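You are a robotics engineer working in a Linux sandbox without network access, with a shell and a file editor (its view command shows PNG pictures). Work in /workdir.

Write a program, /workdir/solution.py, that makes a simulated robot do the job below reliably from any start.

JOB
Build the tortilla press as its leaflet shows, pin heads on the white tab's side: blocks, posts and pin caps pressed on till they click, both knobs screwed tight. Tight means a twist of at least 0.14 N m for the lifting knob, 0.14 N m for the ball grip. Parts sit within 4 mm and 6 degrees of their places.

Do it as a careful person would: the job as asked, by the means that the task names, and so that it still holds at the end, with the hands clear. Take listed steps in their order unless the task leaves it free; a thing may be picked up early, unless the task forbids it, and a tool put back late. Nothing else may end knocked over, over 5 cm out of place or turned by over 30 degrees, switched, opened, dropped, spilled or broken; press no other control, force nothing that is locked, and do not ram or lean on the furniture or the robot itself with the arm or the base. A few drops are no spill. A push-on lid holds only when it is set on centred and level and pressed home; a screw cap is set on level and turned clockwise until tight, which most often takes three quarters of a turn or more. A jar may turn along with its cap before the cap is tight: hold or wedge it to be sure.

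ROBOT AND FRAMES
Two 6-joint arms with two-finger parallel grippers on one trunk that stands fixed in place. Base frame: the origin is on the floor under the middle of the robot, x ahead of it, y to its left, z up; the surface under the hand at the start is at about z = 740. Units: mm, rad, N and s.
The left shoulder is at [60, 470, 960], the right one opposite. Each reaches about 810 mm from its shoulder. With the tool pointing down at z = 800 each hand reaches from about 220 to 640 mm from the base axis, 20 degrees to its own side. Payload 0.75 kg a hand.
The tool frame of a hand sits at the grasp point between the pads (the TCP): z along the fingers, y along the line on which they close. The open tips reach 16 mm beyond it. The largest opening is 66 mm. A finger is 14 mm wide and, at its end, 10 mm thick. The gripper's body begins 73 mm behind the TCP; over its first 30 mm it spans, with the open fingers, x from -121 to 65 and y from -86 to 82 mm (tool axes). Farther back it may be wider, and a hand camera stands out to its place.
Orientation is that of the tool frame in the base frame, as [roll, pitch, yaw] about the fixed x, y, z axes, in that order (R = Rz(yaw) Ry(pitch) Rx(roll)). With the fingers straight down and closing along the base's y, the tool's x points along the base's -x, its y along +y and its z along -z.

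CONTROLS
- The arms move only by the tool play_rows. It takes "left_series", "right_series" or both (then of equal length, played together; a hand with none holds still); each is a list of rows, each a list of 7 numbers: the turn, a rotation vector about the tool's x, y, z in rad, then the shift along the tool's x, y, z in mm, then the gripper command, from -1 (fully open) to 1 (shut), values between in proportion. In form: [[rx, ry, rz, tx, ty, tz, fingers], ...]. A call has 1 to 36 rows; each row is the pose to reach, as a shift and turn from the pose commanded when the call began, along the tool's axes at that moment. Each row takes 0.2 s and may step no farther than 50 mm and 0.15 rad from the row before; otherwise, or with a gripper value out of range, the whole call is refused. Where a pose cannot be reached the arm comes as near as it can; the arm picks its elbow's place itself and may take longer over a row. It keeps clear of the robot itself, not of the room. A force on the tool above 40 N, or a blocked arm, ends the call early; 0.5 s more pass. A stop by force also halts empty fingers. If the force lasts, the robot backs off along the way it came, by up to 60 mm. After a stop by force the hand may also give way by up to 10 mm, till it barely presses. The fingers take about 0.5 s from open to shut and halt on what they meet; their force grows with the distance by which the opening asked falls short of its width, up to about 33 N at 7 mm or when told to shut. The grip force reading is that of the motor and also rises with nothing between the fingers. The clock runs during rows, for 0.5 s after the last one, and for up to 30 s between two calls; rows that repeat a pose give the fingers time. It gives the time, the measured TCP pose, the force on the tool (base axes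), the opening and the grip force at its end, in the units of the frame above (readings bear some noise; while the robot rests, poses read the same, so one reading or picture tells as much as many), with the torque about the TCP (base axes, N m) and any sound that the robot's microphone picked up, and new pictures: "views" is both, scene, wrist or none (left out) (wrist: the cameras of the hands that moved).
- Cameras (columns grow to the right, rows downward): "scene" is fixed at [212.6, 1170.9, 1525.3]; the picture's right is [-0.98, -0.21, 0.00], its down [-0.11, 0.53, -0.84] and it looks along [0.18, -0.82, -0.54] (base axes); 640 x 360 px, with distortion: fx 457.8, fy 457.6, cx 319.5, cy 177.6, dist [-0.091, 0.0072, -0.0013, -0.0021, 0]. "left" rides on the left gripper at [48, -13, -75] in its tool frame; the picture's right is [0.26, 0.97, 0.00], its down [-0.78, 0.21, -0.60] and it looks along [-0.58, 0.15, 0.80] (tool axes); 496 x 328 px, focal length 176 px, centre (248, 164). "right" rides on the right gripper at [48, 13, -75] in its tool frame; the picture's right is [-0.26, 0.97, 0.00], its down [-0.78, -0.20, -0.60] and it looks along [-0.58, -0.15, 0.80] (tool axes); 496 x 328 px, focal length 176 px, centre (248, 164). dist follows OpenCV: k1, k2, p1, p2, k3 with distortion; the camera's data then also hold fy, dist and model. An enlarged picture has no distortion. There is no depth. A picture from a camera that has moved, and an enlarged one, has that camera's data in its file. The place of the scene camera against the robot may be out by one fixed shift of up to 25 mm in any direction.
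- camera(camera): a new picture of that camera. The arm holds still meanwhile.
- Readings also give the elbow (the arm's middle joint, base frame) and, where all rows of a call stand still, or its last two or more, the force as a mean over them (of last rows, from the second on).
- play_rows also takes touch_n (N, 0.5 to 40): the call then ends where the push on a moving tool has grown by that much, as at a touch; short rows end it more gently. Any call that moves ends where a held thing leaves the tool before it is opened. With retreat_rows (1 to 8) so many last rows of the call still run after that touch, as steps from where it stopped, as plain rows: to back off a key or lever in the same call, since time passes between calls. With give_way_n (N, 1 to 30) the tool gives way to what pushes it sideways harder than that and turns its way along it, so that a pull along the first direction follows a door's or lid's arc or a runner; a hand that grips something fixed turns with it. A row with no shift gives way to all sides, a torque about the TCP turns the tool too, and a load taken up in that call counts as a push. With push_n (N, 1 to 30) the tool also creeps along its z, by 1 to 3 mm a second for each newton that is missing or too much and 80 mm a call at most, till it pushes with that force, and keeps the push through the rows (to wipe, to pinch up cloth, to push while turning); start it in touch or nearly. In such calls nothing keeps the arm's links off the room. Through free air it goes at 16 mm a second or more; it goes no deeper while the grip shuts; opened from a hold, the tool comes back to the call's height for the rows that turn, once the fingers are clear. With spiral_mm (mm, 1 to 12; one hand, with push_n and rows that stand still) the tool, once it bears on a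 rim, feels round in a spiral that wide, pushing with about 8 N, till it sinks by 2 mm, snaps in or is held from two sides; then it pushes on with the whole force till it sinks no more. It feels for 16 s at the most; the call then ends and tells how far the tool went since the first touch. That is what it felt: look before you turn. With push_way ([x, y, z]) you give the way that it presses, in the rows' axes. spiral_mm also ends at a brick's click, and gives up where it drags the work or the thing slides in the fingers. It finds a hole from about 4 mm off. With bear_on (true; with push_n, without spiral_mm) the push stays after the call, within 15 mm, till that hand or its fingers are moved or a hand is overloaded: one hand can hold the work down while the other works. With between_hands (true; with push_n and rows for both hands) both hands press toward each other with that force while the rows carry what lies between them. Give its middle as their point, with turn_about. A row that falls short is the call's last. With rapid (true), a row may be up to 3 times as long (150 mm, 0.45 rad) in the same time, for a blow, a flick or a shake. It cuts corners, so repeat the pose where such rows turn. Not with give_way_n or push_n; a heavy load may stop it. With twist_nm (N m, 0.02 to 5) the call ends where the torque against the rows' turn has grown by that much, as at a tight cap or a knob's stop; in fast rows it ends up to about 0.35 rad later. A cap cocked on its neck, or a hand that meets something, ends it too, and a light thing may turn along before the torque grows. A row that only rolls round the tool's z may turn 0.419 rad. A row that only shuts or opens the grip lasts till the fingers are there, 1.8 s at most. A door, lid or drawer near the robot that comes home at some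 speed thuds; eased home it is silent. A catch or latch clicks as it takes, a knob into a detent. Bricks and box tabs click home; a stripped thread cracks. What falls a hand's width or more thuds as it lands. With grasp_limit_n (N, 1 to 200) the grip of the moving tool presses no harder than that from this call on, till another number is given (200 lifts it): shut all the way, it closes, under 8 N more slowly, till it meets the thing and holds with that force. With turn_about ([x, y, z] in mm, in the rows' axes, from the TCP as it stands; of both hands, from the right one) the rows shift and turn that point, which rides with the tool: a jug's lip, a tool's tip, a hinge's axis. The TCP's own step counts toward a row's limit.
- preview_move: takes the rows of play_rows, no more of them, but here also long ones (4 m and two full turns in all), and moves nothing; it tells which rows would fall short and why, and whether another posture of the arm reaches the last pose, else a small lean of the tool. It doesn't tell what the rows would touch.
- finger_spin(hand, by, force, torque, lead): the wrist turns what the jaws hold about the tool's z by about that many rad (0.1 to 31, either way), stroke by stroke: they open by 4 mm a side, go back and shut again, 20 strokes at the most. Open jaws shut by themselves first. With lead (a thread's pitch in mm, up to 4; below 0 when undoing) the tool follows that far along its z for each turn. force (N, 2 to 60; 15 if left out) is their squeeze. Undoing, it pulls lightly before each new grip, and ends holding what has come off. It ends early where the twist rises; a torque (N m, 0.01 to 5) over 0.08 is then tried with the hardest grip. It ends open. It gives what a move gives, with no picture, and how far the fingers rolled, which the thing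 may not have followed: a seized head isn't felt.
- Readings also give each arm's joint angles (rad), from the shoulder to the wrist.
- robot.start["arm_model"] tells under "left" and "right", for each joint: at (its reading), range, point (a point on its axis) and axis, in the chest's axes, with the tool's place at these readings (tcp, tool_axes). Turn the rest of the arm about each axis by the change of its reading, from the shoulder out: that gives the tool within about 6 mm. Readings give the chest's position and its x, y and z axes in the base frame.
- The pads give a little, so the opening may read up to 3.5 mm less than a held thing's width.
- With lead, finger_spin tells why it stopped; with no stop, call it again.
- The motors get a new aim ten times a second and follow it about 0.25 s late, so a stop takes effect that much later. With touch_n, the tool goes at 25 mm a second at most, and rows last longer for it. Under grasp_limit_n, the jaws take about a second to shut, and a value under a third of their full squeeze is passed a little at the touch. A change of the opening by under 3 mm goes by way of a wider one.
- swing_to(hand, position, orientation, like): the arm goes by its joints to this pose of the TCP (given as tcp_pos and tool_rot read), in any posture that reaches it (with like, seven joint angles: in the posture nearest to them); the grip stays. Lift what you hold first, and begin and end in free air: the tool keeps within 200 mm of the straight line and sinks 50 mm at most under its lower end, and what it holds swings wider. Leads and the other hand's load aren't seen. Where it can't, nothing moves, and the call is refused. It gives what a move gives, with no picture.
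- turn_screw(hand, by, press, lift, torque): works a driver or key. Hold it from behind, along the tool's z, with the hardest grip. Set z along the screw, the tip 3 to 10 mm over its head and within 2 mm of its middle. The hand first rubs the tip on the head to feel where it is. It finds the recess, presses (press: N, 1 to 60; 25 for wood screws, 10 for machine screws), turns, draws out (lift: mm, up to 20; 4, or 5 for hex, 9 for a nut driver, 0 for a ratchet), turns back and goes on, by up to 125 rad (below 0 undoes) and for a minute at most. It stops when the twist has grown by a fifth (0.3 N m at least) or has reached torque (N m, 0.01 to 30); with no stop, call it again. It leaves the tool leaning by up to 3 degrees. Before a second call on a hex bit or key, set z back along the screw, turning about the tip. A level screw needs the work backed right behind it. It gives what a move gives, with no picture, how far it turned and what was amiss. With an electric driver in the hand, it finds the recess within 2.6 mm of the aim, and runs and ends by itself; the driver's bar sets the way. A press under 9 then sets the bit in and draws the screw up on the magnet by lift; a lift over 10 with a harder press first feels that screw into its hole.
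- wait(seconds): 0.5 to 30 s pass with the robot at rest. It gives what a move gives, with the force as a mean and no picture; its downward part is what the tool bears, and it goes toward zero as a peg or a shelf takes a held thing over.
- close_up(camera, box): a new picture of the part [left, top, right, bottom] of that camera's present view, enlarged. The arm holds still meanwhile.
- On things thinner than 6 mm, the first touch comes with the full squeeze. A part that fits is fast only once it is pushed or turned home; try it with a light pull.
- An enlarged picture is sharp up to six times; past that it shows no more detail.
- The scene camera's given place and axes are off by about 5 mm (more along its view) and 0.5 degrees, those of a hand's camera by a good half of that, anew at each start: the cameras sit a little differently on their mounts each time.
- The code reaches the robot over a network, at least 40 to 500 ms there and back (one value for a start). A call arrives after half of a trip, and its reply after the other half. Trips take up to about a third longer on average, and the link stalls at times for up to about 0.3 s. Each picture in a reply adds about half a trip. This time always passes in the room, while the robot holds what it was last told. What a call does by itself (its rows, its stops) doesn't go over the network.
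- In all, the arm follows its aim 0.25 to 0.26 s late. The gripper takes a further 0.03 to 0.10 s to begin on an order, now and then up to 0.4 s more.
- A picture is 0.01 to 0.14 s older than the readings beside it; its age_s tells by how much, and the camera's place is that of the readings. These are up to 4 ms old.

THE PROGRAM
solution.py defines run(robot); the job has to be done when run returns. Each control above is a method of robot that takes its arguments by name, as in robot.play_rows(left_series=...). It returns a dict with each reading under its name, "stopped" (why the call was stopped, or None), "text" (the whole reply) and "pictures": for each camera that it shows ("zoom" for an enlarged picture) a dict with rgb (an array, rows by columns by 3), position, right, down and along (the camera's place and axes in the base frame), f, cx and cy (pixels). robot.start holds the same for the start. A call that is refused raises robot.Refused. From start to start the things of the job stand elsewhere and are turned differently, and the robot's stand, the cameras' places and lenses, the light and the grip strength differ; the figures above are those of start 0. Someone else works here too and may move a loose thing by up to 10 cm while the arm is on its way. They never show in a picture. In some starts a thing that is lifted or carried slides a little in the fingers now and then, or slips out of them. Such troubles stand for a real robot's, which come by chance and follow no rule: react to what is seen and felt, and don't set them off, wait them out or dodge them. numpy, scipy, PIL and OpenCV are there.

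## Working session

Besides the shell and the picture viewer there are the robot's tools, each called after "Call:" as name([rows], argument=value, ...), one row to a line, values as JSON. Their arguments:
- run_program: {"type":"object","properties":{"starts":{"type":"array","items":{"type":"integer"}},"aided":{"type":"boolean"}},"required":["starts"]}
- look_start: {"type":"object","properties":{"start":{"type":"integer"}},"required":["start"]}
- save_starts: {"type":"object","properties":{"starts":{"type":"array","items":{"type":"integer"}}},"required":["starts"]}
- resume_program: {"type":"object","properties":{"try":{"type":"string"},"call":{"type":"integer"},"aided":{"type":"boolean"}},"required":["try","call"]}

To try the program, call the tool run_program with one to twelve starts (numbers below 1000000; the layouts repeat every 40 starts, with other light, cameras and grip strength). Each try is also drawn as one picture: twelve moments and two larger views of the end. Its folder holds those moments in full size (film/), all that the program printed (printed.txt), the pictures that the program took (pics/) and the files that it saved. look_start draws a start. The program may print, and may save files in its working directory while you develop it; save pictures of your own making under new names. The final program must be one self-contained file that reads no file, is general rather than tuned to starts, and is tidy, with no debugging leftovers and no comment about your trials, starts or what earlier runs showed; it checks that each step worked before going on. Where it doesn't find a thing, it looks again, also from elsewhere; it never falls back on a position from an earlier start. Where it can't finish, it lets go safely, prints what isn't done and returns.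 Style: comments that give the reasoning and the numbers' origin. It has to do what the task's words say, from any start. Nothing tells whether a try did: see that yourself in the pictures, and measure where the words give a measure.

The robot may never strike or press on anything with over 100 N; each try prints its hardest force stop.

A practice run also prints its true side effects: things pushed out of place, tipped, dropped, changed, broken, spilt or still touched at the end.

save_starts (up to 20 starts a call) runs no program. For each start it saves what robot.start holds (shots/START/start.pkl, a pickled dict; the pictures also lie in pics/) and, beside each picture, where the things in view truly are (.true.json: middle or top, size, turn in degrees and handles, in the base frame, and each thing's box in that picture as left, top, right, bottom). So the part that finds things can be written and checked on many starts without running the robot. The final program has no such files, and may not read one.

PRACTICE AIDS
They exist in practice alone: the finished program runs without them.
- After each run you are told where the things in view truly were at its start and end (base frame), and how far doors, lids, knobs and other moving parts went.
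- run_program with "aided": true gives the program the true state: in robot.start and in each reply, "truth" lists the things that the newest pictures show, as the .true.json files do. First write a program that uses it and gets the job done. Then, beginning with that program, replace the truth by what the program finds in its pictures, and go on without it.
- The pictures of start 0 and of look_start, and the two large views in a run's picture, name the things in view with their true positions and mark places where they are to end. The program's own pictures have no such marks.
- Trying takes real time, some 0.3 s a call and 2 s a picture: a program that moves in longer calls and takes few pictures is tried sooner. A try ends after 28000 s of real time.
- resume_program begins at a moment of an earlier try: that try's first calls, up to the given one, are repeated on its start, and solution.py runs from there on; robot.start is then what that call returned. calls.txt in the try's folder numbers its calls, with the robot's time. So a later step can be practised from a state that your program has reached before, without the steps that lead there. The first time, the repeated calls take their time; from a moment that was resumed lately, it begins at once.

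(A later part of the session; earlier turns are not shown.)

```bash
cd /workdir && cat src/h_skills.py
```

```text
# ----------------------------------------------------------------------------------------------
# Handling the parts
# ----------------------------------------------------------------------------------------------
TWIST = 0.26     # 0.14 N m is asked for; the reading includes up to 0.07 N m of the wrist's friction
SQUEEZE = 10.0   # in N, on the press while it is slid
DRAG = 6.0       # in N: it slides under about that much; its feet stand 110 mm from its middle


class Fitting:
    """A held part on its way into a seat on a host. It meets the host lead_in mm before it is home,
    with its nose (a point of its own). inward is the way in, in the seat's axes."""

    def __init__(self, arm, host, seat, lead_in, nose=(0, 0, 0), inward=-Z):
        self.arm, self.part, self.host, self.seat = arm, arm.held, host, seat
        self.lead_in, self.own_nose, self.inward, self.aside = lead_in, np.array(nose, float), inward, np.zeros(2)
        arm.fitting = self

    @property
    def way(self):
        return (self.host.pose @ self.seat)[:3, :3] @ self.inward

    @property
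    def nose(self):
        return apply(self.part.place.value, self.own_nose)

    def tool(self, short):
        return self.host.pose @ self.seat @ shift(*(np.r_[self.aside, 0] - short * self.inward)) @ inv(self.part.place.value)

    def miss(self):
        return apply(inv(self.host.pose @ self.seat) @ self.part.pose, self.own_nose) - self.own_nose

    def short(self):
        return -self.miss() @ self.inward


def lay(part, pose):
    """The plate, the lever or the disc lies level in its seat, within some mm of a pose on the press."""
    seat = HINGED[part.kind].seat if part.kind in HINGED else DISC_SEAT
    off = inv(seat) @ pose
    part.place.reset(seat @ frame(rot(yaw_of(off) * Z), (*off[:2, 3], 0)), spread_of([2, 2, 0.2], [0.1, 0.1, 1.5]))


def shake(part):
    """The plate or the lever may have swung round its hole."""
    part.place.loosen(carried(spread_of([1, 0.7, 0], [0, 0, 2.5]), shift(*-HINGED[part.kind].hole)))


class Hands:
    def __init__(self, world):
        self.world, self.planner = world, Planner(world)

    def go(self, arm, goal, alone=True):
        if alone:
            self.world.park(self.world.other(arm))
        self.world.travel(arm, goal)

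    def rise(self, arm, height=50):
        arm.glide(arm.raised(arm.pose, arm.pose[2, 3] + height))

    def spot(self, arm, part):
        for shifts, degrees in ((0, 0), (3, 3)):
            part.loosen([shifts, shifts, 0], [0, 0, degrees])
            if self.world.see(arm, part):
                if part.kind in UPRIGHTS and part.strayed and self.world.reverses(arm, part):
                    raise Trouble(f"the {part.kind} lies the other way round")
                return
        raise Trouble(f"the {part.kind} is not where it was", lost=part)

    # Taking and leaving
    def come_down(self, arm, guide, tool, opening, width):
        """Brings the open fingers down round something of a width. The tool's pose is given in the
        frame of a thing that the camera goes by."""
        def above(lift):
            return moved(guide.pose @ tool, lift * Z)

        look = self.see_work if guide.kind == "base" else self.spot
        arm.opening = opening
        self.go(arm, above(55))
        if guide.holder:
            self.see_work(arm, guide.holder)
        look(arm, guide)
        # The fingertips wait above all that they might brush while the hand is lined up.
        narrow, obstacles = hand(round(max(width - 12, 0))), self.world.obstacles()
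        clear = next((lift for lift in range(15, 55, 4) if gap_between(narrow, above(lift), obstacles, 5) >= 5), 55)
        arm.close_in(above(clear), -Z, 3.0)
        look(arm, guide)
        arm.close_in(above(clear), -Z, 1.2)
        arm.glide(above(0))

    def straddle(self, part, take):
        """Gives the tool's pose in the part's frame."""
        hold = inv(part.pose) @ take.pose @ take.grip.pose
        self.come_down(take.arm, part, hold, take.grip.opening, take.grip.width)
        return hold

    def grasp(self, part, take):
        """Shuts the fingers on a part where it stands."""
        arm, grip, hold = take.arm, take.grip, self.straddle(part, take)
        arm.set_fingers(0, grasp_limit_n=200)
        if not -4.5 < arm.gap - grip.width < 2:
            raise Trouble(f"the fingers missed the {part.kind}", lost=part)
        arm.held, arm.hold, arm.taken_from = part, hold @ inv(grip.pose) @ grip.square.pose, part.holder
        part.ride_on(arm)
        if grip is not grip.square:
            part.place.reset(inv(arm.hold), carried(spread_of(2, 2), inv(arm.hold @ shift(z=PINCH))))
        # The pads centre the part and square it to their faces.
        at_pads = arm.hold @ shift(z=PINCH)
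        part.place.loosen(carried(spread_of([0.7, 3, 0.5], [5, 2, 8]), inv(at_pads)))
        pose, rates = part.place.value @ at_pads, carry(at_pads) @ part.place.rates
        self.world.belief.observe(rates[[1, 3, 5]], own_difference(pose, shift(z=PINCH))[[1, 3, 5]], [0.3, 0.8 * DEG, 0.8 * DEG])

    def pick(self, part, take):
        self.grasp(part, take)
        take.arm.load, take.arm.fitting = part, None
        self.rise(take.arm, 30)
        self.check_load(take.arm)

    def see_load(self, arm):
        """Parts slide along the pads and swing between them, now and then by much."""
        world, part, pads = self.world, arm.held, shift(z=PINCH)

        def slack(shifts, degrees):
            spread = carried(spread_of([shifts, 0.1, shifts], [0.2, degrees, 0.2]), inv(pads) @ part.place.value)
            # The lever is carried level, so it doesn't slide lengthwise, and its ends hardly show.
            scale = np.r_[0.1 if part.kind == "lever" else 1, np.ones(5)]
            return spread * np.outer(scale, scale)

        if part.kind == "ball" and arm.fitting:
            part.place.loosen(carried(spread_of(0, [6, 6, 0]), shift(z=-BALL)))
        for shifts, degrees in ((0.5, 1.5), (4, 10)):
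            part.place.loosen(slack(shifts, degrees))
            if world.see(arm, part):
                return True
        down = -arm.pose[2, :3] * [1, 0, 1]
        places = [shift(*drop * down) @ pads @ turn(degrees * DEG * Y) @ inv(pads) @ inv(arm.hold)
                  for drop in (0, 10, 22) for degrees in (0, 25, -25, 55, -55, 85, -85)]
        picture = arm.shoot(np.vstack([apply(arm.pose @ place, part.shape.corners) for place in places]), 5)
        guesses = [(arm.pose @ place, slack(4, 10) + spread_of(0.5, 0.3)) for place in places]
        _, fit = world.best_of(arm, part, part.shape, picture, guesses)
        if fit.support < least_support(part):
            return False
        part.place.reset(arm.mount.value @ fit.pose, spread_of(1, 2))
        return world.see(arm, part)

    def check_load(self, arm):
        if not self.see_load(arm):
            raise Trouble(f"the {arm.held.kind} can't be seen in the fingers")
        slip = own_difference(shift(z=PINCH), arm.held.place.value @ arm.hold @ shift(z=PINCH))
        if np.linalg.norm(slip[:3]) > 9 or np.linalg.norm(slip[3:5]) > 15 * DEG:
            raise Trouble(f"the {arm.held.kind} has slid in the fingers")

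    def let_go(self, arm, holder=None, room=8):
        arm.held.ride_on(holder)
        arm.held = arm.load = None
        arm.set_fingers(arm.gap + room)

    def fetch(self, part, host, puts):
        """Gets a part into a hand that can do one of these puts. Gives the hand, and the seat on
        the host as the part is turned."""
        seats = [inv(host.pose) @ put.pose for put in puts]
        for stops in range(6):
            cost, take, put, direct = self.planner.plan(part, puts, RELAY * (1 + stops))
            if np.isinf(cost):
                self.unblock(part, host, puts)
                continue
            alike = inv(take.pose) @ part.pose
            self.pick(part, take)
            if direct:
                return take.arm, seats[puts.index(put)] @ alike
            self.set_down(take.arm, put.pose @ alike)
        raise Trouble(f"the {part.kind} didn't get to the right hand")

    def unblock(self, part, host, puts):
        """Moves a loose neighbour without which a hand would get at a part."""
        things = self.world.things
        for other in sorted(things, key=lambda other: np.linalg.norm(other.middle - part.middle))[:6]:
            if other is not part and other.kind in GRIPS and other.root.kind != "base":
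                self.world.things = [thing for thing in things if thing is not other]
                cost, self.world.things = self.planner.plan(part, puts, RELAY)[0], things
                if np.isfinite(cost):
                    return self.move_aside(other, host, [], [(part.middle, 200)])
        raise Trouble(f"no hand can take the {part.kind} to its place")

    def set_down(self, arm, goal):
        part, planned = arm.load, arm.load.place.value

        def tool(above):
            return moved(goal, above * Z) @ inv(part.place.value)

        self.go(arm, tool(25))
        self.see_load(arm)
        if np.linalg.norm(own_difference(inv(planned), inv(part.place.value)) * [1, 1, 1, 40, 40, 40]) > 10:
            raise Trouble(f"the {part.kind} has slid in the fingers")
        arm.close_in(tool(8), -Z, 3.0)
        arm.glide(tool(-1), 25)
        self.let_go(arm, room=12)
        self.rise(arm, 55)
        part.place.reset(moved(goal, (part.pose - goal)[:3, 3] * [1, 1, 0]), 0 * np.eye(6))
        part.loosen([4, 4, 1], [1, 1, 4])
        self.spot(arm, part)

    def move_aside(self, part, host, puts, shun):
        """If it can be done, the part is put down by the hand and the grip for one of its later puts."""
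        if np.isfinite(self.planner.plan(part, puts, RELAY)[0]):
            arm, _ = self.fetch(part, host, puts)
        else:
            take = cheapest(self.planner.takes(part))
            if take.arm is None:
                raise Trouble(f"no hand can take the {part.kind} out of the way")
            arm = take.arm
            self.pick(part, take)
        self.set_down(arm, self.planner.aside(arm, shun))

    def roll_up(self, lever):
        """Rolls the lever from its side over an edge. Tipped by 65 degrees, it drops onto its foot."""
        side = np.sign(lever.pose[2, 1])
        way = [lever.pose @ shift(y=-10 * side) @ turn(-side * degrees * DEG * X) @ shift(y=10 * side) for degrees in range(0, 91, 5)]
        take = self.planner.roll(lever, side, way[:14:13])
        if np.isinf(take.cost):
            self.move_aside(lever, lever, [], [(lever.middle, 0)])
            raise Trouble("the lever lies on its side, and there was no room to roll it up")
        self.grasp(lever, take)
        arm, hold, start = take.arm, inv(lever.place.value), lever.pose
        arm.follow([arm.solve(moved(start @ inv(way[0]) @ pose, 2 * Z) @ hold) for pose in way[1:14] + way[13:14]])
        self.let_go(arm, room=16)
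        self.rise(arm, 60)
        lever.place.reset(start @ inv(way[0]) @ way[-1], 0 * np.eye(6))
        lever.loosen([4, 4, 1], [1, 1, 4])
        self.spot(arm, lever)

    def withdraw(self, arm):
        """After some trouble: takes a load back out of its seat, lets go of anything else, and rises."""
        fitting = arm.fitting
        if arm.load:
            if fitting and np.linalg.norm(fitting.miss()) < fitting.lead_in + 10:
                arm.glide(moved(arm.pose, min(fitting.short() - fitting.lead_in - 10, 0) * fitting.way), 30)
        elif arm.held:
            self.let_go(arm, arm.taken_from)
        elif arm.opening < arm.gap - EMPTY:
            arm.set_fingers(arm.gap + 8)
        arm.fitting = None
        if arm.pose[2, 3] < TABLE + 150:
            self.rise(arm, 25 if arm.load else 60)

    # Fitting
    def see_work(self, arm, host, touched=False):
        """The press slides under 3 N, so after a touch it may stand anywhere near its old place."""
        if host.holder:
            self.see_work(arm, host.holder, touched)
        for shifts, degrees in ((1.5, 0.7) if touched else (0, 0), (5, 2.5), (12, 6))[:2 if host.holder else 3]:
            host.loosen([shifts, shifts, 0], [0, 0, degrees])
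            # The load may hide nearly all of it.
            if self.world.see(arm, host) or self.world.in_sight(arm, host) < 100:
                return
        raise Trouble(f"the {host.kind} is not where it was", lost=host)

    def look_at(self, fitting, touched=False):
        self.see_work(fitting.arm, fitting.host, touched)
        self.check_load(fitting.arm)

    def line_up(self, fitting, above=25):
        """Carries the load to the mouth of its seat, looking at both on the way."""
        self.go(fitting.arm, moved(fitting.tool(fitting.lead_in + 8), above * Z))
        self.look_at(fitting)
        fitting.arm.close_in(fitting.tool(fitting.lead_in + 8), fitting.way, 2.5)
        self.look_at(fitting)

    def rub(self, fitting, shorts, sways):
        """Moves the load through some depths, swayed to the sides, so that it drops off a rim."""
        aside, path = fitting.aside, []
        for short, sway in zip(shorts, sways):
            fitting.aside = aside + sway
            path.append(fitting.arm.solve(fitting.tool(short)))
        fitting.aside = aside
        fitting.arm.follow(path + 2 * [fitting.arm.solve(fitting.tool(shorts[-1]))])

    def enter(self, fitting, depth, play=(1.2, 1.2), sway=0.0):
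        """Tries the mouth till the load goes some mm in. It fits within play mm to either side of
        a place that is known to about 1 mm. Each miss makes the places round it less likely."""
        arm, start, clicks = fitting.arm, fitting.aside, self.world.link.clicks
        places = np.array(list(itertools.product(np.arange(-3.5, 3.6, 0.5), repeat=2)))

        def fits(place):
            return np.exp(-0.5 * (((places - place) / play) ** 2).sum(1))

        def inside():
            return fitting.short() < fitting.lead_in - depth / 2

        odds = 1 / (1 + (places ** 2).sum(1) / 3) ** 2.5
        for _ in range(12):
            fitting.aside = start + max(places, key=lambda place: odds @ fits(place))
            arm.close_in(fitting.tool(fitting.lead_in + 3), fitting.way, 0.9, fitting.nose, tries=4)
            if sway:
                self.rub(fitting, fitting.lead_in + np.linspace(1, 1 - depth, 17), ring(sway, 16, 0, 4 * np.pi)[:, :2] * [0, 1])
            for more in (0, 1):
                arm.glide(fitting.tool(fitting.lead_in - depth - more), 20)
                if inside():
                    break
            tried = fitting.miss()[:2] - start
            self.see_work(arm, fitting.host, touched=True)
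            # A pin is best seen while its tip is free.
            if fitting.part.kind not in PIN_LENGTH:
                self.check_load(arm)
            if inside():
                # It is in, so it is nearly where it belongs, whatever the pictures say.
                now = fitting.miss()[:2]
                fitting.aside = now + np.clip((fitting.aside + start + tried) / 2 - now, -1.5, 1.5)
                return
            if self.world.link.clicks < clicks and fitting.part.kind in PIN_LENGTH:
                raise Trouble(f"the {fitting.part.kind} has missed its hole and popped a block or post loose")
            odds *= 1 - 0.85 * fits(tried)
            arm.glide(fitting.tool(fitting.lead_in + 5))
            self.look_at(fitting)
        raise Trouble(f"the {fitting.part.kind} doesn't go in")

    def lay_down(self, fitting):
        """Lowers the plate or the lever into its seat, and inches its hole into line with the others."""
        arm, fitting.aside = fitting.arm, np.zeros(2)
        arm.glide(fitting.tool(-1.5), 20)
        for _ in range(2):
            self.see_work(arm, fitting.host, touched=True)
            off = fitting.miss()[0]
            if abs(off) < 0.9:
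                break
            arm.creep(fitting.tool(-1.5), -np.sign(off) * (fitting.host.pose @ fitting.seat)[:3, 0], fitting.nose)
        self.leave(fitting)

    def leave(self, fitting):
        self.let_go(fitting.arm, fitting.host)
        self.inspect(fitting.arm, fitting.part, fitting.part.place.value)

    def inspect(self, arm, part, pose):
        """Looks from above, past the open fingers, at a part that was left in a pose on the press."""
        lay(part, pose)
        self.rise(arm)
        arm.opening = OPEN
        self.rise(arm)
        self.see_work(arm, part.holder, touched=True)
        self.spot(arm, part)

    def centre(self, part, take, slide):
        """Brings the fingers down where they would hold the plate or the lever if it lay straight.
        Shut lightly, they swing it there. Then they slide it along the press by so many mm."""
        arm, grip, base, seat = take.arm, take.grip, part.holder, HINGED[part.kind].seat
        along, across, _ = apply(inv(seat) @ part.place.value, grip.pose[:3, 3]) - grip.pose[:3, 3]
        self.come_down(arm, base, seat @ shift(along) @ grip.pose, min(grip.opening + 2 * abs(across), OPEN), grip.width)
        arm.set_fingers(0, grasp_limit_n=12)
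        if abs(arm.gap - grip.width) > 4:
            raise Trouble(f"the fingers missed the {part.kind}", lost=part)
        if slide:
            arm.creep(moved(arm.pose, slide * base.pose[:3, 0]), np.sign(slide) * base.pose[:3, 0])
        arm.set_fingers(arm.gap + 10, grasp_limit_n=200)
        self.inspect(arm, part, seat @ shift(along + slide))

    def porch(self, tool, way):
        """A place above and before a pose of the shut fingers, with 14 mm to spare on the way straight up
        from it. Till it has had a look, a hand can be 10 mm off, and the lever's tail overhangs the base."""
        obstacles = self.world.obstacles()
        return max((moved(tool, 30 * Z - back * way) for back in (0, 7, 14)),
                   key=lambda place: min(gap_between(hand(0), moved(place, lift * Z), obstacles, 14) for lift in range(0, 70, 15)))

    def reach(self, prod, host, way, alone=True):
        """Brings the shut fingers to 11 mm before the place where a prod bears on a part of the
        host. Gives the poses of the tool for so many mm past that touch."""
        arm, tool = prod.arm, inv(host.pose) @ prod.pose @ prod.grip.pose

        def past(distance):
            return host.pose @ moved(tool, distance * way)

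        arm.opening = 0.0
        self.go(arm, self.porch(past(-12), host.pose[:3, :3] @ way), alone)
        self.see_work(arm, host)
        arm.close_in(past(-12), host.pose[:3, :3] @ way, 3.0)
        self.see_work(arm, host)
        arm.close_in(past(-11), host.pose[:3, :3] @ way, 1.5)
        return past

    def slide(self, base, prods, way):
        """Takes the press through some poses on the table, squeezed by its ends between both hands."""
        arms, tools = [prod.arm for prod in prods], [prod.grip.pose for prod in prods]
        inwards, sinks = [-np.sign(tool[0, 3]) * X for tool in tools], np.zeros(2)
        for prod, inward in zip(prods, inwards):
            self.reach(prod, base, inward, alone=prod is prods[0])

        def play(poses, pasts, squeezes, motion=np.zeros(6)):
            """Each hand leans towards the other, so that the squeeze doesn't turn the press. The arms
            give way by up to 3.5 mm for each N, so each also leans by its half of the table's drag."""
            moves, drag = {}, DRAG * motion / (np.linalg.norm(motion * [1, 1, 1, 0, 0, 110]) + 1e-9)
            force = drag[:3] @ poses[-1][:3, :3]
            torque = drag[5] * 110 ** 2 - np.cross(sum(tools)[:3, 3] / 2, force)[2]
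            for arm, tool, other, inward, sink in zip(arms, tools, tools[::-1], inwards, sinks):
                span = (other - tool)[:3, 3] * [1, 1, 0]
                half = force / 2 + np.cross(span, Z) * torque / (span @ span)
                path = [arm.solve(pose @ moved(tool, past * inward - sink * Z)) for pose, past in zip(poses, pasts)]
                forces = [pose[:3, :3] @ (squeeze * unit(span) + half) for pose, squeeze in zip(poses, squeezes)]
                aims = arm.commands(path, forces)
                moves[arm] = [between(arm.command, aims[0], share) for share in (1 / 3, 2 / 3)] + aims
            self.world.link.play(moves)
            # A hand that climbs by 14 mm slips over the board's edge, so it is aimed that much lower.
            climbed = np.array([(arm.pose - base.pose @ tool)[2, 3] for arm, tool in zip(arms, tools)])
            sinks[:] = np.clip(sinks + 0.5 * (climbed - 1), 0, 7)

        def feel():
            """The press is where the hands are. Tells by how much they are too near each other, or too far."""
            own, there = (np.array([pose[:2, 3] for pose in pair]) for pair in (tools, [arm.pose for arm in arms]))
            R = rot((np.arctan2(*(own[1] - own[0])) - np.arctan2(*(there[1] - there[0]))) * Z)
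            base.place.value = frame(R, np.r_[there.mean(0) - R[:2, :2] @ own.mean(0), base.pose[2, 3]])
            return abs(np.linalg.norm(there[1] - there[0]) - np.linalg.norm(own[1] - own[0]))

        try:
            play(10 * [base.pose], (-8, -6, -4, -3, -2, -1, 0, 0, 0, 0), 5 * (0,) + (2, 4, 7, SQUEEZE, SQUEEZE))
            # The faces are where the hands have met them.
            tools = [moved(tool, inward * ((inv(base.pose) @ arm.pose - tool)[:3, 3] @ inward))
                     for arm, tool, inward in zip(arms, tools, inwards)]
            start, lead, most = base.pose, np.zeros(3), np.array([15, 15, 8])
            for goal in way[12::13]:
                # Legs of 40 mm at the most, at the hands too. The aim leads by what the press has trailed.
                motion = difference(start, goal)
                legs = int((np.linalg.norm(motion[:3]) + 130 * abs(motion[5])) / 40) + 1
                for poses in np.split(np.array([between(start, goal, share) for share in np.linspace(0, 1, 8 * legs + 1)[1:]]), legs):
                    play([slid(pose, lead) for pose in poses], 8 * [0], 8 * [SQUEEZE], motion)
                    if feel() > 12:
                        raise Trouble("the press has slipped from between the hands")
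                    lead = np.clip(lead + 0.6 * difference(base.pose, poses[-1])[[0, 1, 5]] / (1, 1, DEG), -most, most)
                start = goal
        finally:
            feel()
            base.loosen([4, 4, 0], [0, 0, 2])
            tools, sinks[:] = [inv(base.pose) @ arm.pose for arm in arms], 0
            play(7 * [base.pose], (0, 0, 0, -3, -7, -11, -12), (6, 3, 0, 0, 0, 0, 0))
            for arm, inward in zip(arms, inwards):
                arm.glide(self.porch(arm.pose, base.pose[:3, :3] @ inward))
                self.rise(arm, 60)

    def screw(self, part):
        """Turns a knob that stands on its stud clockwise till it is tight, stroke by stroke. Most of
        the way it runs under a light grip. But pads that go on round a knob that is down roll it out
        sideways, hard enough to tear the posts off. So the last radian goes in small steps."""
        take, half = self.planner.stroke(part)
        arm, width, thread = take.arm, take.grip.width, 2 * np.pi * THREADS[part.kind]
        hold = self.straddle(part, take)
        axis, middle, first = (part.pose @ hold)[:3, 3], arm.command, min(part.turned, thread)

        def roll(opening, squeeze, angle, step):
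            """The first row lasts till the fingers are there."""
            arm.opening, start = opening, own_difference(middle, arm.command)[5]
            angles = np.linspace(start, angle, int(abs(angle - start) / step) + 2)
            arm.play([middle @ turn(a * Z) for a in (start, *angles, angle)], grasp_limit_n=squeeze)
            if not opening and abs(arm.gap - width) > 4:
                raise Trouble(f"the fingers missed the {part.kind}", lost=part)

        def tighten():
            """One stroke with the hardest grip. The twist rises by 0.1 N m in 0.15 rad once the knob is down."""
            angle, twists = -half, [0.0]
            while angle < half:
                step = 0.03 if twists[-1] > 0.11 else 0.07
                angle, part.turned = angle + step, part.turned + step
                roll(0.0, 200, angle, 0.1)
                twists.append(arm.twist)
                # Where the pads slip before that much, a long pull at nearly as much will do.
                if sum(twists[-2:]) / 2 >= TWIST or len(twists) > 12 and min(twists[-12:]) >= TWIST - 0.05:
                    return True
            return False

        while part.turned < 2 * thread:
            # The hand sinks with the knob, and is drawn back to the axis that friction takes it from.
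            sunk = (min(part.turned, thread) - first) * PITCH / (2 * np.pi)
            roll(width + 9, 200, -half, 0.4)
            middle = moved(middle, np.clip(0.5 * (axis - sunk * Z - arm.pose[:3, 3]), -1.5, 1.5))
            stroke = min(2 * half, thread - 0.9 - part.turned)
            if stroke > 0.1:
                part.turned += stroke
                roll(0.0, 240 / width, stroke - half, 0.28)
            elif tighten():
                arm.set_fingers(width + 9)
                return arm
        part.turned = thread
        raise Trouble(f"the {part.kind} doesn't get tight")
```

```bash
cd /workdir && cat src/g_plan.py
```

```text
# ----------------------------------------------------------------------------------------------
# Ways to hold the parts, and the choice among them
# ----------------------------------------------------------------------------------------------
PINCH = 10.0     # the pads take a part about this far along the fingers from the TCP
RELAY = 1.5      # what a stop on the way costs, in the measure of Arm.effort


class Grip:
    """The tool's pose in a part's frame. The fingers close along one of the part's axes. They come
    down along another, leaning by some degrees, till their lowest corner is level with a point."""

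    def __init__(self, point, closing, up, lean, width, room=12.0, cost=0.0):
        R = np.array([np.cross(closing, -up), closing, -up]).T @ rot(-lean * DEG * Y)
        corner = (16 - PINCH) * np.cos(lean * DEG) + 7 * abs(np.sin(lean * DEG))
        self.pose = frame(R, point + corner * up - PINCH * R[:, 2])
        self.width, self.opening, self.cost = width, min(width + room, OPEN), cost
        self.up, self.square = up, self

    def slanted(self, degrees):
        """The same grip with the hand leaning sideways, for a part that is out of reach otherwise.
        The part tips as the pads shut, and ends in the square grip."""
        grip = copy.copy(self)
        along = unit(np.cross(self.pose[:3, 1], self.up))
        pinch = apply(self.pose, PINCH * Z)
        lift = (self.opening / 2 + 10) * abs(np.sin(degrees * DEG)) - 1.5
        grip.pose = shift(*(pinch + lift * self.up)) @ turn(degrees * DEG * along) @ shift(*-pinch) @ self.pose
        grip.cost = self.cost + (degrees / 10) ** 2
        return grip


def grips_of(kind):
    """The grips with which a part can be fitted."""
    ways = {"block": [(8 * Z, Y, Z, 16), (8 * Z, X, Z, 40)],
            "post": [(32 * Z, Y, Z, 16), (48 * Z, Y, Z, 16, 12, 0.2), (32 * Z, X, Z, 40)],
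            "disc": [((0, -89, 6.5), Y, Z, 15), ((0, -89, 5), X, Z, 22, 12, 1.0)],
            "plate": [((-4, 0, 23), Y, Z, 30)],
            "lever": [((30, 0, 4), Y, Z, 20), ((-10, 0, 4), Y, Z, 20, 12, 0.5), ((-50, 0, 4), Y, Z, 20, 12, 2.0)],
            "long pin": [((0, 6, -8), X, -Y, 17, 8)],
            "short pin": [((0, 6, -8), X, -Y, 17, 8)],
            "cap": [((0, 3, 11), X, -Y, 16, 8)],
            "knob": [(7 * Z, Y, Z, 24.5)],
            "ball": [(16 * Z, Y, Z, 30)]}[kind]
    sides = (1,) if kind in ("block", "post", "knob", "ball") else (1, -1)
    grips = [Grip(point, side * closing, up, lean, *more) for point, closing, up, *more in ways for side in sides
             for lean in (0, 12, 24, 34, 42, -12, -24, -34)]
    # The camera looks towards the tool's -x, where it should see the end that has to go in.
    ahead, cost = {"plate": (-X, 1.0), "lever": (X, 1.0), "long pin": (Z, 6.0), "short pin": (Z, 6.0)}.get(kind, (X, 0))
    for grip in grips:
        grip.cost += cost * (grip.pose[:3, 0] @ ahead > 0)
    return grips


def spare_grips(kind):
    """Grips that only move a part on the table: on a pin's shank, on the lever's ends and sides, and from
    all round on what may have fallen over. Over a table the hand can lean by 50 degrees to the camera's
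    side and by 40 to the other, which is just a quarter turn. The fingertips stay 3 mm inside the
    part's faces, so that it can be set down on any of them."""
    if kind in ("lever", *PIN_LENGTH):
        ways = [((0, 3.5, 27), X, -Y, 8)]
        if kind == "lever":
            ways = [((x, 0, 4), Y, Z, 20) for x in (70, -75)]
            ways += [((x, -6 * side, 10), Z, side * Y, 20) for x in (40, -30) for side in (1, -1)]
        return [Grip(point, side * closing, up, lean, width, cost=3.0) for point, closing, up, width in ways
                for side in (1, -1) for lean in (0, 24, 42, -24)]
    middle, halves = {"block": (13 * Z, (20, 8, 13)), "post": (38 * Z, (20, 8, 27)), "knob": (10 * Z, (12.25, 12.25, 10)),
                      "ball": (BALL * Z, (15, 15, 15)), "cap": (7.5 * Z, (8, 8, 7.5))}.get(kind, (None, None))
    grips = []
    for closing in () if middle is None else (X,) if kind in ROUND else (X, Y):
        for quarter, lean in itertools.product(range(4), (0, 20, 40, -20, -40)):
            grip = Grip(middle, closing, rot(quarter * np.pi / 2 * closing) @ Z, lean, 2 * closing @ halves, cost=1.0)
            across, _, along = np.abs(grip.pose[:3, :3].T)
            over = (16 - PINCH) * along + 7 * across - np.array(halves) + 3
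            # A round part has to be taken across its middle all the same.
            back = np.clip((over / np.maximum(along, 0.3))[along > 0.3].max(), 0, 3 if kind in ROUND else 12)
            grip.pose[:3, 3] = middle - (PINCH + back) * grip.pose[:3, 2]
            grips.append(grip)
    return grips


def prods_at(point, up, out, face):
    """Poses of the shut fingers that bear on a face, given by points, and reach down to a point of it."""
    backs, prods = np.arange(-8, 30, 0.5), []
    for yaw, lean in itertools.product(range(0, 360, 30), (0, 14, 28, 42, -14, -28)):
        prod = Grip(point, rot(yaw * DEG * up) @ X, up, lean, 0, 0)
        points = apply(inv(prod.pose), face - backs[:, None, None] * out)
        inside = np.any([(piece.distance(points) < 0).any(1) for piece in hand(0).pieces], 0)
        if inside.any() and backs[inside].max() < 14:
            prod.pose = moved(prod.pose, backs[inside].max() * out)
            prods.append(prod)
    return prods


def prods_of(kind):
    """The prods on a pin's head, on the top of a block or post, and on the base's two end faces."""
    def grid(x, y, z):
        return np.array(list(itertools.product(x, y, z)))

    if kind in PIN_LENGTH:
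        return prods_at(np.array([0, 5, -HEAD]), -Y, -Z, np.vstack([ring(8, 16), ring(4, 8)]) - HEAD * Z)
    if kind == "base":
        return [prod for end in (-1, 1) for y in (-58, -45, 0, 45, 58)
                for prod in prods_at(np.array([115 * end, y, 6]), Z, end * X, grid([115 * end], range(-75, 76, 3), range(2, 21, 3)))]
    top = SHAPES[kind].pieces[0].high[2]
    return prods_at(top * Z, Z, Z, grid(np.linspace(-12, 12, 9), np.linspace(-7, 7, 5), [top]))


GRIPS = {kind: grips_of(kind) for kind in SHAPES if kind not in ("base", "rest")}
# Far out, the hand has to slant, and the rest's bar leaves no room for that beside a cap. So it is taken by its ends.
END_GRIPS = [Grip((0, 3.5, 7.5), side * Z, -Y, lean, 15, 8, 4.0) for side in (1, -1) for lean in (0, 24, 42, -24, -34)]
ALL_GRIPS = {kind: grips + spare_grips(kind) + END_GRIPS * (kind == "cap") for kind, grips in GRIPS.items()}
PRODS = {kind: prods_of(kind) for kind in ("base", "block", "post", *PIN_LENGTH)}
# Points on the underside of the hand, no more than 45 mm apart.
UNDERSIDE = np.array([(x, y, z) for xs, ys, z in (((-35, 0, 35), (-86, -43, 0, 43, 86), -73), ((68,), (-28, 0, 28), -68),
                                                  ((-78, -121), (-26, 0, 26), -92), ((-22, 22), (-40, 0, 40), -40),
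                                                  ((-121, 38), (0,), -152)) for x in xs for y in ys], float)


def awkward(arm, tools):
    """A leaning tool sees and presses less well, and a slanting grip rolls the part as it shuts."""
    cost = arm.effort(tools) + 2 * (1 + tools[..., 2, 2]) + 6 * tools[..., 2, 1] ** 2
    return np.where((tools[..., 2, 2] < -0.6) & (abs(tools[..., 2, 1]) < 0.6), cost, np.inf)


def lies_well(kind, pose):
    return abs(pose[2, 2] - LAYS[kind][0][2, 2]) < 0.3


def turned_on(kind, lay):
    """The likenesses of a part on the table. A round one that lies is only taken from above."""
    poses = likenesses(kind, lay)
    return poses[[0, 12]] if kind in ROUND and abs(lay[2, 2]) < 0.9 else poses


class Hold:
    """One hand on a part that stands in some pose."""

    def __init__(self, cost=np.inf, arm=None, grip=None, pose=None):
        self.cost, self.arm, self.grip, self.pose = cost, arm, grip, pose


def cheapest(holds):
    return min(holds, key=lambda hold: hold.cost, default=Hold())


def best_route(first, costs, last, relay):
    """The cheapest way from a part's place to its goal with up to three stops, as (way to hold it,
    spot) for each setting down and each taking up. first, costs and last tell what each way to hold
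    it costs at its place, at each spot and at the goal."""
    to_go, onward, route = [last], [], []
    for _ in range(3):
        onward.append((costs + to_go[-1][:, None]).min(0) + relay)
        to_go.append(np.minimum(last, (costs + onward[-1]).min(1)))
    way = np.argmin(first + to_go[3])
    for stops in (3, 2, 1) if np.isfinite(first[way] + to_go[3][way]) else ():
        if to_go[stops][way] < last[way]:
            spot = np.argmin(costs[way] + onward[stops - 1])
            taker = np.argmin(costs[:, spot] + to_go[stops - 1])
            route, way = route + [(way, spot), (taker, spot)], taker
    return route


class Planner:
    def __init__(self, world):
        self.world = world

    def hold(self, arm, part, grip, poses, opening, more=(), before=40 * Z, above=25 * Z):
        """Of some poses of a part, the one in which an arm holds it best by a grip. The hand must
        also reach a place before it, from which it comes, and have room at a place above it."""
        obstacles, best = self.world.obstacles(skip=[part]) + list(more), Hold()
        costs = awkward(arm, np.array([np.eye(4), shift(*before)])[:, None] @ poses @ grip.pose).max(0) + grip.cost / 2
        for k in np.argsort(costs):
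            if costs[k] >= best.cost:
                break
            tools = [moved(poses[k] @ grip.pose, lift) for lift in (0 * Z, above)]
            room = min(nearest(palm(round(opening)), tool, obstacles, 14) for tool in tools)
            cost = costs[k] + ((14 - room) / 6) ** 2
            if room < 4 or cost >= best.cost:
                continue
            room = min(nearest(hand(round(opening)), tool, obstacles, 5) for tool in tools)
            sight = apply(tools[1], arm.mount.value[:3, 3]), apply(poses[k], part.shape.middle)
            hidden = any(shape.hides(apply(inv(pose), sight[1:]), apply(inv(pose), sight[0]))[0] for shape, pose in obstacles)
            # A fingertip that may graze something is a last resort.
            cost += (5 - room) / 8 + 3 * max(1 - room, 0) + hidden
            if room > -1 and cost < best.cost:
                best = Hold(cost, arm, grip, poses[k])
        return best

    def prod(self, part, pose, arms, more=()):
        """The best way to push on a part with the shut fingers."""
        best, before = Hold(), 30 * Z - 12 * (pose[:3, 2] if part.kind in PIN_LENGTH else -Z)
        ways = [(awkward(arm, pose @ prod.pose), arm, prod) for arm in arms for prod in PRODS[part.kind]]
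        for cost, arm, prod in sorted(ways, key=lambda way: way[0]):
            if cost < best.cost:
                best = cheapest([best, self.hold(arm, part, prod, pose[None], 0, more, before, before)])
        if best.arm is None:
            raise Trouble(f"no hand can push the {part.kind}")
        return best

    def takes(self, part):
        poses, grips = likenesses(part.kind, part.pose), ALL_GRIPS[part.kind]

        def holds(grips):
            """Turned about the cap's axis, a grip on its ends would take the rest's bar too."""
            return [self.hold(arm, part, grip, poses[:1 if grip.square in END_GRIPS else None], grip.opening)
                    for arm in self.world.arms for grip in grips]

        takes = holds(grips)
        if cheapest(takes).cost > 1.5:
            takes += holds([grip.slanted(degrees) for grip in grips if part.holder is None or grip in END_GRIPS
                            for degrees in (12, -12, 22, -22)])
        return [take for take in takes if take.arm]

    def puts(self, part, goal, before):
        # What is to be screwed on must lie along the wrist's axis.
        goals, grips = likenesses(part.kind, goal), GRIPS[part.kind][:1 if part.kind in ("knob", "ball") else None]
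        puts = [self.hold(arm, part, grip, goals, grip.width + 6, before=before) for arm in self.world.arms for grip in grips]
        return [put for put in puts if put.arm]

    def plan(self, part, puts, relay):
        """What it costs to bring a part to its goal, how to take it up, how to put it down, and
        whether that is at the goal. Where no hand does well at both ends, it is put down on the way,
        where the other hand or another grip gets it; relay is what that costs."""
        takes, ways = self.takes(part), list(itertools.product(self.world.arms, ALL_GRIPS[part.kind]))
        takes = [cheapest(take for take in takes if (take.arm, take.grip.square) == way) for way in ways]
        puts = [cheapest(put for put in puts if (put.arm, put.grip) == way) for way in ways]
        first, last = np.array([take.cost for take in takes]), 2 * np.array([put.cost for put in puts])
        best = np.argmin(first + last)
        for margin in (20, 8) if first[best] + last[best] > first.min() + last.min() + relay else ():
            lays = LAYS[part.kind][:1 if lies_well(part.kind, part.pose) else None]
            spots, costs = self.spots(part, lays, [(arm, grip.pose, grip.opening) for arm, grip in ways], margin)
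            costs, checked = costs + [[grip.cost / 2] for _, grip in ways], {}
            # These costs are rough. The best route is checked, till it holds no great surprise.
            for count in range(300):
                route = best_route(first, costs, last, relay)
                for way, k in set(route) - set(checked):
                    checked[way, k] = self.stop(part, spots[k], *ways[way])
                worse = [stop for stop in route if checked[stop].cost > costs[stop] + 1 + count / 20]
                for way, k in worse:
                    costs[way, k] = checked[way, k].cost
                    costs[way] += 0.03
                if route and not worse:
                    cost = first[route[0][0]] + sum(costs[stop] + relay / 2 for stop in route) + last[route[-1][0]]
                    return cost, takes[route[0][0]], checked[route[0]], False
                if not route:
                    break
            if np.isfinite(first[best] + last[best]):
                break
        return first[best] + last[best], takes[best], puts[best], True

    def stop(self, part, poses, arm, grip):
        """A hold at a place on the table. The hand should stay 12 mm from all else there."""
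        hold = self.hold(arm, part, grip, poses, grip.opening)
        if hold.arm:
            room = gap_between(hand(round(grip.opening)), hold.pose @ grip.pose, self.world.obstacles(skip=[part]), 12)
            hold.cost += ((12 - room) / 4) ** 2 if room > 5 else np.inf
        return hold

    def aside(self, arm, shun):
        """A place for a load, held as it is now; near the hand, but not near some points. If it has
        slid up between the fingers, it is let go up to 10 mm above the table."""
        part, obstacles = arm.load, self.world.obstacles(skip=[arm.load])
< truncated lines 262-271 >
...each) for point, reach in shun)
            for k in np.argsort(costs)[:min(300, np.isfinite(costs).sum())]:
                spot = spots[k][np.argmin(awkward(arm, spots[k] @ tool))]
                if gap_between(hand(opening), spot @ tool, obstacles, margin / 2) >= margin / 2:
                    return spot @ inv(pose) @ part.pose
        raise Trouble(f"there is no room to put the {part.kind} down")

    def roll(self, lever, side, poses):
        """The hold on the stud of a lever that lies on its side, for rolling it through some poses."""
        grips = [Grip(LEVER_STUD + (0, side, 2.5), closing, Z, lean, 6, 16) for closing in (X, -X) for lean in (50, 60, 70, -50, -60, -70)]
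        return cheapest(Hold(sum(self.hold(arm, lever, grip, pose[None], grip.opening).cost for pose in poses), arm, grip, poses[0])
                        for arm in self.world.arms for grip in grips)

    def stroke(self, part):
        """The hold for screwing a knob, and how far the wrist can roll to either side from it. The
        fingers, 4 mm open, keep as far from the rest of the press as leaves a useful stroke. The wrist's
        axis is up to 2 mm off the stud's, so a long stroke on the ball would lever the posts off."""
        grip, obstacles, best = GRIPS[part.kind][0], self.world.obstacles(skip=[part]), (Hold(), 0.0)
        step, poses = np.pi / 12, likenesses(part.kind, part.pose)
        rooms = np.array([nearest(hand(round(grip.width + 9)), moved(pose @ grip.pose, -6 * Z), obstacles, 9) for pose in poses])
        for arm in self.world.arms:
            costs, rolls = awkward(arm, poses @ grip.pose), arm.angles(poses @ grip.pose)[:, 5]
            for k, half in itertools.product(range(24), range(1, 3 if part.kind == "ball" else 7)):
                span = np.arange(k - half, k + half + 1) % 24
                cost = costs[span].mean() + 4 / half + ((9 - rooms[span].min()) / 4) ** 2
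                if rooms[span].min() > 1.5 and np.ptp(rolls[span]) < 4 and cost < best[0].cost:
                    best = (Hold(cost, arm, grip, poses[k]), half * step)
        if best[0].arm is None:
            raise Trouble(f"there is no room to turn the {part.kind}")
        return best

    def spots(self, part, lays, ways, margin=20):
        """Free places on the table for a part, each as the poses in which it looks the same there,
        and what each way to hold it (arm, tool in the part's frame, opening) costs at each."""
        tops, wide = self.world.tops([part], margin), self.world.tops([part], 20)
        places = np.array([(*self.world.corner + (x, y), 0) for x in range(35, 380, 25) for y in range(35, 750, 25)])
        spots, costs = [], []
        for lay in lays:
            stands = part.kind in ROUND and abs(lay[2, 2]) > 0.9
            turns = [turn(yaw * DEG * Z) @ lay for yaw in range(0, 1 if stands else 360, 18)]
            poses = np.array([moved(pose, place) for pose in turns
                              for place in places[(tops(apply(pose, part.shape.skin[::3]) + places[:, None]) <= TABLE).all(1)]])
            poses = poses.reshape(-1, 1, 4, 4) @ inv(lay) @ turned_on(part.kind, lay)
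            spots += list(poses)
            # What is dropped near an edge may fall off the table.
            risk = np.clip(1 - (poses[:, 0, :2] @ np.r_[part.shape.middle, 1] - self.world.corner).min(1) / 120, 0, 1) ** 2
            costs.append([risk + self.costs_at(arm, poses @ tool, opening, tops, wide).min(1) for arm, tool, opening in ways])
        return spots, np.hstack(costs)

    def costs_at(self, arm, tools, opening, tops, wide):
        costs = np.full(tools.shape[:2], np.inf)
        near = tools[..., 2, 2] < -0.6
        costs[near] = awkward(arm, tools[near])
        near = costs < 3
        points = np.vstack([UNDERSIDE, [(0, side * (opening / 2 + 8), 16) for side in (1, -1)]])
        points = np.swapaxes(tools[near][:, :3, :3] @ points.T + tools[near][:, :3, 3:], 1, 2)
        body = (points[:, :-2, 2] - wide(points[:, :-2], edges=False)).min(1)
        tips = (points[:, -2:, 2] - tops(points[:, -2:], edges=False)).min(1)
        costs[near] += np.where((body > 5) & (tips > 1), np.clip(1 - body / 30, 0, 1), np.inf)
        return np.where(near, costs, np.inf)

    def end_prods(self, base):
        """For each arm, the prods on its end of the base that keep 7 mm from all else."""
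        others = self.world.obstacles(skip=[base]) + [(Shape(base.shape.pieces[1:]), base.pose)]

        def clear(tool, end):
            return apply(tool, HAND_CORNERS)[:, 2].min() > 8 and all(
                gap_between(hand(0), base.pose @ moved(tool, before), others, 7) >= 7 for before in (0 * X, (12 * end, 0, 30)))

        ends = [arm.sign * np.sign(base.pose[1, 0]) for arm in self.world.arms]
        return [[prod for prod in PRODS["base"] if end * prod.pose[0, 3] > 0 and clear(prod.pose, end)] for end in ends]

    def squeeze(self, ends, way):
        """The best pair of such prods for taking the press through some poses. They should face each
        other: on a slant, the fingers slip along the faces and into the posts."""
        rest, options = [(thing.shape, thing.pose) for thing in self.world.things if thing.root.kind == "rest"], []
        for arm, prods in zip(self.world.arms, ends):
            holds = [Hold(awkward(arm, way @ prod.pose).max(), arm, prod, way[0]) for prod in prods]
            holds = (hold for hold in sorted(holds, key=lambda hold: hold.cost) if np.isfinite(hold.cost)
                     and all(gap_between(hand(0), tool, rest, 8) >= 8 for tool in way[::-2] @ hold.grip.pose))
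            options.append(list(itertools.islice(holds, 12)))
        pairs = [(a.cost + b.cost + ((a.grip.pose - b.grip.pose)[1, 3] / 42) ** 2, (a, b)) for a, b in itertools.product(*options)]
        return next(((cost, (a, b)) for cost, (a, b) in sorted(pairs, key=lambda pair: pair[0])
                     if gap_between(hand(0), a.grip.pose, [(hand(0), b.grip.pose)], 20) >= 20), (np.inf, None))

    def legs(self, ends, way):
        """If no pair of prods lasts all the way, the hands take hold anew in the middle."""
        for parts in ([way], np.split(way, 2)):
            costs, prods = zip(*(self.squeeze(ends, part) for part in parts))
            if np.isfinite(sum(costs)):
                break
        return sum(costs) + 6 * (len(parts) - 1), list(zip(prods, parts))

    def slide(self, base, tasks):
        """Where the press has to stand for the first of some tasks, and if it may be for the others
        too: the legs that take it there, each as a pair of prods and its poses on the way, and the parts
        that it would hem in. None if it stands well."""
        # A later task costs no more than another slide would.
        world, start, limits = self.world, base.pose, (np.inf, 11.0, 11.0)

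        def worst(task, poses, errors):
            """The press ends within about 9 mm and 3 degrees of where it is meant to."""
            corners = errors * np.array([(9, 9, 3), (-9, 9, -3), (9, -9, -3), (-9, -9, 3)])
            return np.max([task.costs(poses @ off) for off in slid(np.eye(4), corners)], 0)

        staying = [worst(task, start, 0.3) for task in tasks]
        if max(staying) < 3 and self.plan(tasks[0].part, tasks[0].puts(start), RELAY)[0] < 10:
            return None
        steps = np.array(list(itertools.product(range(-120, 61, 10), range(-280, 121, 20), range(-60, 61, 10))))
        steps = np.vstack([(0, 0, 0), steps[np.isfinite(tasks[0].costs(slid(start, steps)))]])
        poses, ends = slid(start, steps), self.end_prods(base)
        working = sum(np.minimum(np.r_[stay, worst(task, poses[1:], 1)], limit) for task, stay, limit in zip(tasks, staying, limits))
        holding = sum(np.min([awkward(arm, poses @ prod.pose) for prod in prods] + [np.full(len(poses), np.inf)], 0)
                      for arm, prods in zip(world.arms, ends))
        sliding = 3 + np.hypot(*steps.T[:2]) / 250 + np.abs(steps[:, 2]) / 40
        sliding[0] = holding[0] = 0
        # It goes straight, or sideways last, or sideways first. It should stay 12 mm from the rest and
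        # 20 mm from the table's edges; loose parts can be moved out of the way.
        shares, ways = np.linspace(0, 1, 13)[:, None], {}
        turns = [np.vstack([shares * first, first + shares * (1 - first)]) for first in np.array([(0.5,) * 3, (1, 0, 1), (0, 1, 0)])]
        rest = world.distances(world.all("rest"))
        loose = [world.distances([thing]) for thing in world.things if not thing.holder and thing.kind in GRIPS]
        for k in 1 + np.flatnonzero(np.isfinite(working + holding)[1:]):
            options = slid(start, steps[k] * np.array(turns))
            rim = np.swapaxes(options[..., :2, :] @ PRESS_RIM.T, -1, -2)
            edges = np.minimum(rim - world.corner, world.corner + (395, 775) - rim)[..., :-3, :].min((1, 2, 3))
            costs = (np.clip(12 - rest(rim).min((1, 2)), 0, None) / 5) ** 2 + (np.clip(20 - edges, 0, None) / 5) ** 2
            costs += 2 * RELAY * sum(part(rim).min((1, 2)) < 15 for part in loose) + np.array([0, 0.2, 0.2])
            ways[k], sliding[k] = options[np.argmin(costs)], sliding[k] + costs.min()
        # What it takes to fetch the parts is worked out for few places, and taken to hold round each.
        best, guesses = (np.inf, None), working + sliding + holding / 2
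        for tried in range(40):
            k = np.argmin(guesses)
            if guesses[k] >= min(best[0] - tried / 3, 50):
                break
            cost, legs = self.legs(ends, ways[k]) if k else (0, None)
            cost, hemmed_in = cost / 2 + sliding[k], []
            for task, limit in zip(tasks, limits) if np.isfinite(cost) else ():
                with base.supposed_at(poses[k]):
                    puts = task.puts(poses[k])
                    left = self.plan(task.part, puts, RELAY)[0]
                # Fetched before the slide and put aside, the part costs about three stops more.
                cleared = self.plan(task.part, puts, RELAY)[0] + 3 * RELAY if k and left > 4 * RELAY else np.inf
                cost += min(left, cleared, limit)
                if cleared < left:
                    hemmed_in.append(task.part)
            if cost < best[0]:
                best = (cost, legs and (legs, hemmed_in))
            guesses += np.clip(cost - guesses[k], 0, 8) * np.exp(-(((steps - steps[k]) / (50, 50, 30)) ** 2).sum(1))
            guesses[k] = np.inf
        if np.isinf(best[0]):
            raise Trouble("there is no room to slide the press to where the hands can work on it")
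        return best[1]


def slid(pose, steps):
    """A level pose after each of some steps: x, y and a turn in degrees."""
    poses, yaw = np.tile(pose, steps.shape[:-1] + (1, 1)), yaw_of(pose) + steps[..., 2] * DEG
    poses[..., 0, 0], poses[..., 0, 1], poses[..., 1, 0], poses[..., 1, 1] = np.cos(yaw), -np.sin(yaw), np.sin(yaw), np.cos(yaw)
    poses[..., :2, 3] += steps[..., :2]
    return poses


# Points round the base's board, and last on the tab, which may hang over the table's edge.
PRESS_RIM = np.array([(x, y, 0, 1) for x in np.linspace(-115, 115, 13) for y in np.linspace(-75, 75, 9)
                      if abs(x) == 115 or abs(y) == 75] + [(x, -97, 0, 1) for x in (-11, 0, 11)])


def seated(thing):
    """A part's pose on the press once plate and lever lie straight."""
    if thing.kind in HINGED:
        return HINGED[thing.kind].seat
    return seated(thing.holder) @ thing.place.value if thing.holder else np.eye(4)


class Capping:
    """A pin slides freely in its holes, so one hand has to back its head while the other presses
    the cap on. These are the pairs of poses, on the press, in which the two hands keep clear of
    the press and of each other."""

    def __init__(self, planner, pin, cap):
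        self.planner, self.part = planner, cap
        press = [(thing.shape, seated(thing)) for thing in planner.world.things if thing.root is pin.root and thing is not pin]

        def clear(tool, opening, room):
            return (gap_between(hand(opening), tool, press, room) >= room and gap_between(palm(opening), tool, press, 6) >= 6
                    and apply(tool, HAND_CORNERS)[:, 2].min() > 5)

        self.holds = [(grip, seat) for seat in likenesses("cap", CAP_SEATS[pin.kind])[[0, 1, -1]] for grip in GRIPS["cap"]
                      if clear(seat @ grip.pose, 21, 1.5)]
        stops = [PIN_SEATS[pin.kind] @ prod.pose for prod in PRODS[pin.kind]]
        self.stops = np.array([tool for tool in stops if clear(tool, 0, 3)])
        self.apart = np.array([[all(gap_between(hand(0), moved(stop, before), [(hand(21), seat @ grip.pose)], 9) >= 9
                                    for before in (0 * Z, (0, -12, 30))) for stop in self.stops] for grip, seat in self.holds])

    def ways(self, poses):
        """For poses of the press: each arm, grip and seat for the cap, with its costs. Both hands
        come from above and from the pin's ends."""
        def costs(arm, tool, out):
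            return np.maximum(awkward(arm, poses @ tool), awkward(arm, poses @ moved(tool, (0, out, 30))))

        for arm in self.planner.world.arms:
            backing = np.array([costs(self.planner.world.other(arm), stop, -12) for stop in self.stops])
            for (grip, seat), apart in zip(self.holds, self.apart):
                yield arm, grip, seat, 2 * costs(arm, seat @ grip.pose, 17) + backing[apart].min(0, initial=np.inf)

    def costs(self, poses):
        return np.min([costs for *_, costs in self.ways(poses)], 0)

    def puts(self, pose):
        return [Hold(cost / 2, arm, grip, pose @ seat) for arm, grip, seat, cost in self.ways(pose)
                if np.isfinite(cost) and self.planner.hold(arm, self.part, grip, (pose @ seat)[None], 21).arm]


class Placing:
    """The same for a part that takes one hand, a pin or the ball grip. It comes to its seat on the
    press from a place before it. A pin has a long way to go, so its costs count double."""

    def __init__(self, planner, part, seat, before):
        self.planner, self.part, self.seat, self.before = planner, part, seat, before
        seats, grips = likenesses(part.kind, seat), GRIPS[part.kind]
        if part.kind in PIN_LENGTH:
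            self.tools, self.weight = seats[0] @ [grip.pose for grip in grips if not grip.cost], 2
        else:
            self.tools, self.weight = seats[::3] @ grips[0].pose, 1

    def costs(self, poses):
        ends = [poses[..., None, :, :] @ shift(*place) @ self.tools for place in (0 * X, self.before)]
        return 2 * self.weight * np.min([np.maximum(*(awkward(arm, tools) for tools in ends)).min(-1)
                                         for arm in self.planner.world.arms], 0)

    def puts(self, pose):
        puts = self.planner.puts(self.part, pose @ self.seat, pose[:3, :3] @ self.before)
        return [Hold(self.weight * put.cost, put.arm, put.grip, put.pose) for put in puts]
```

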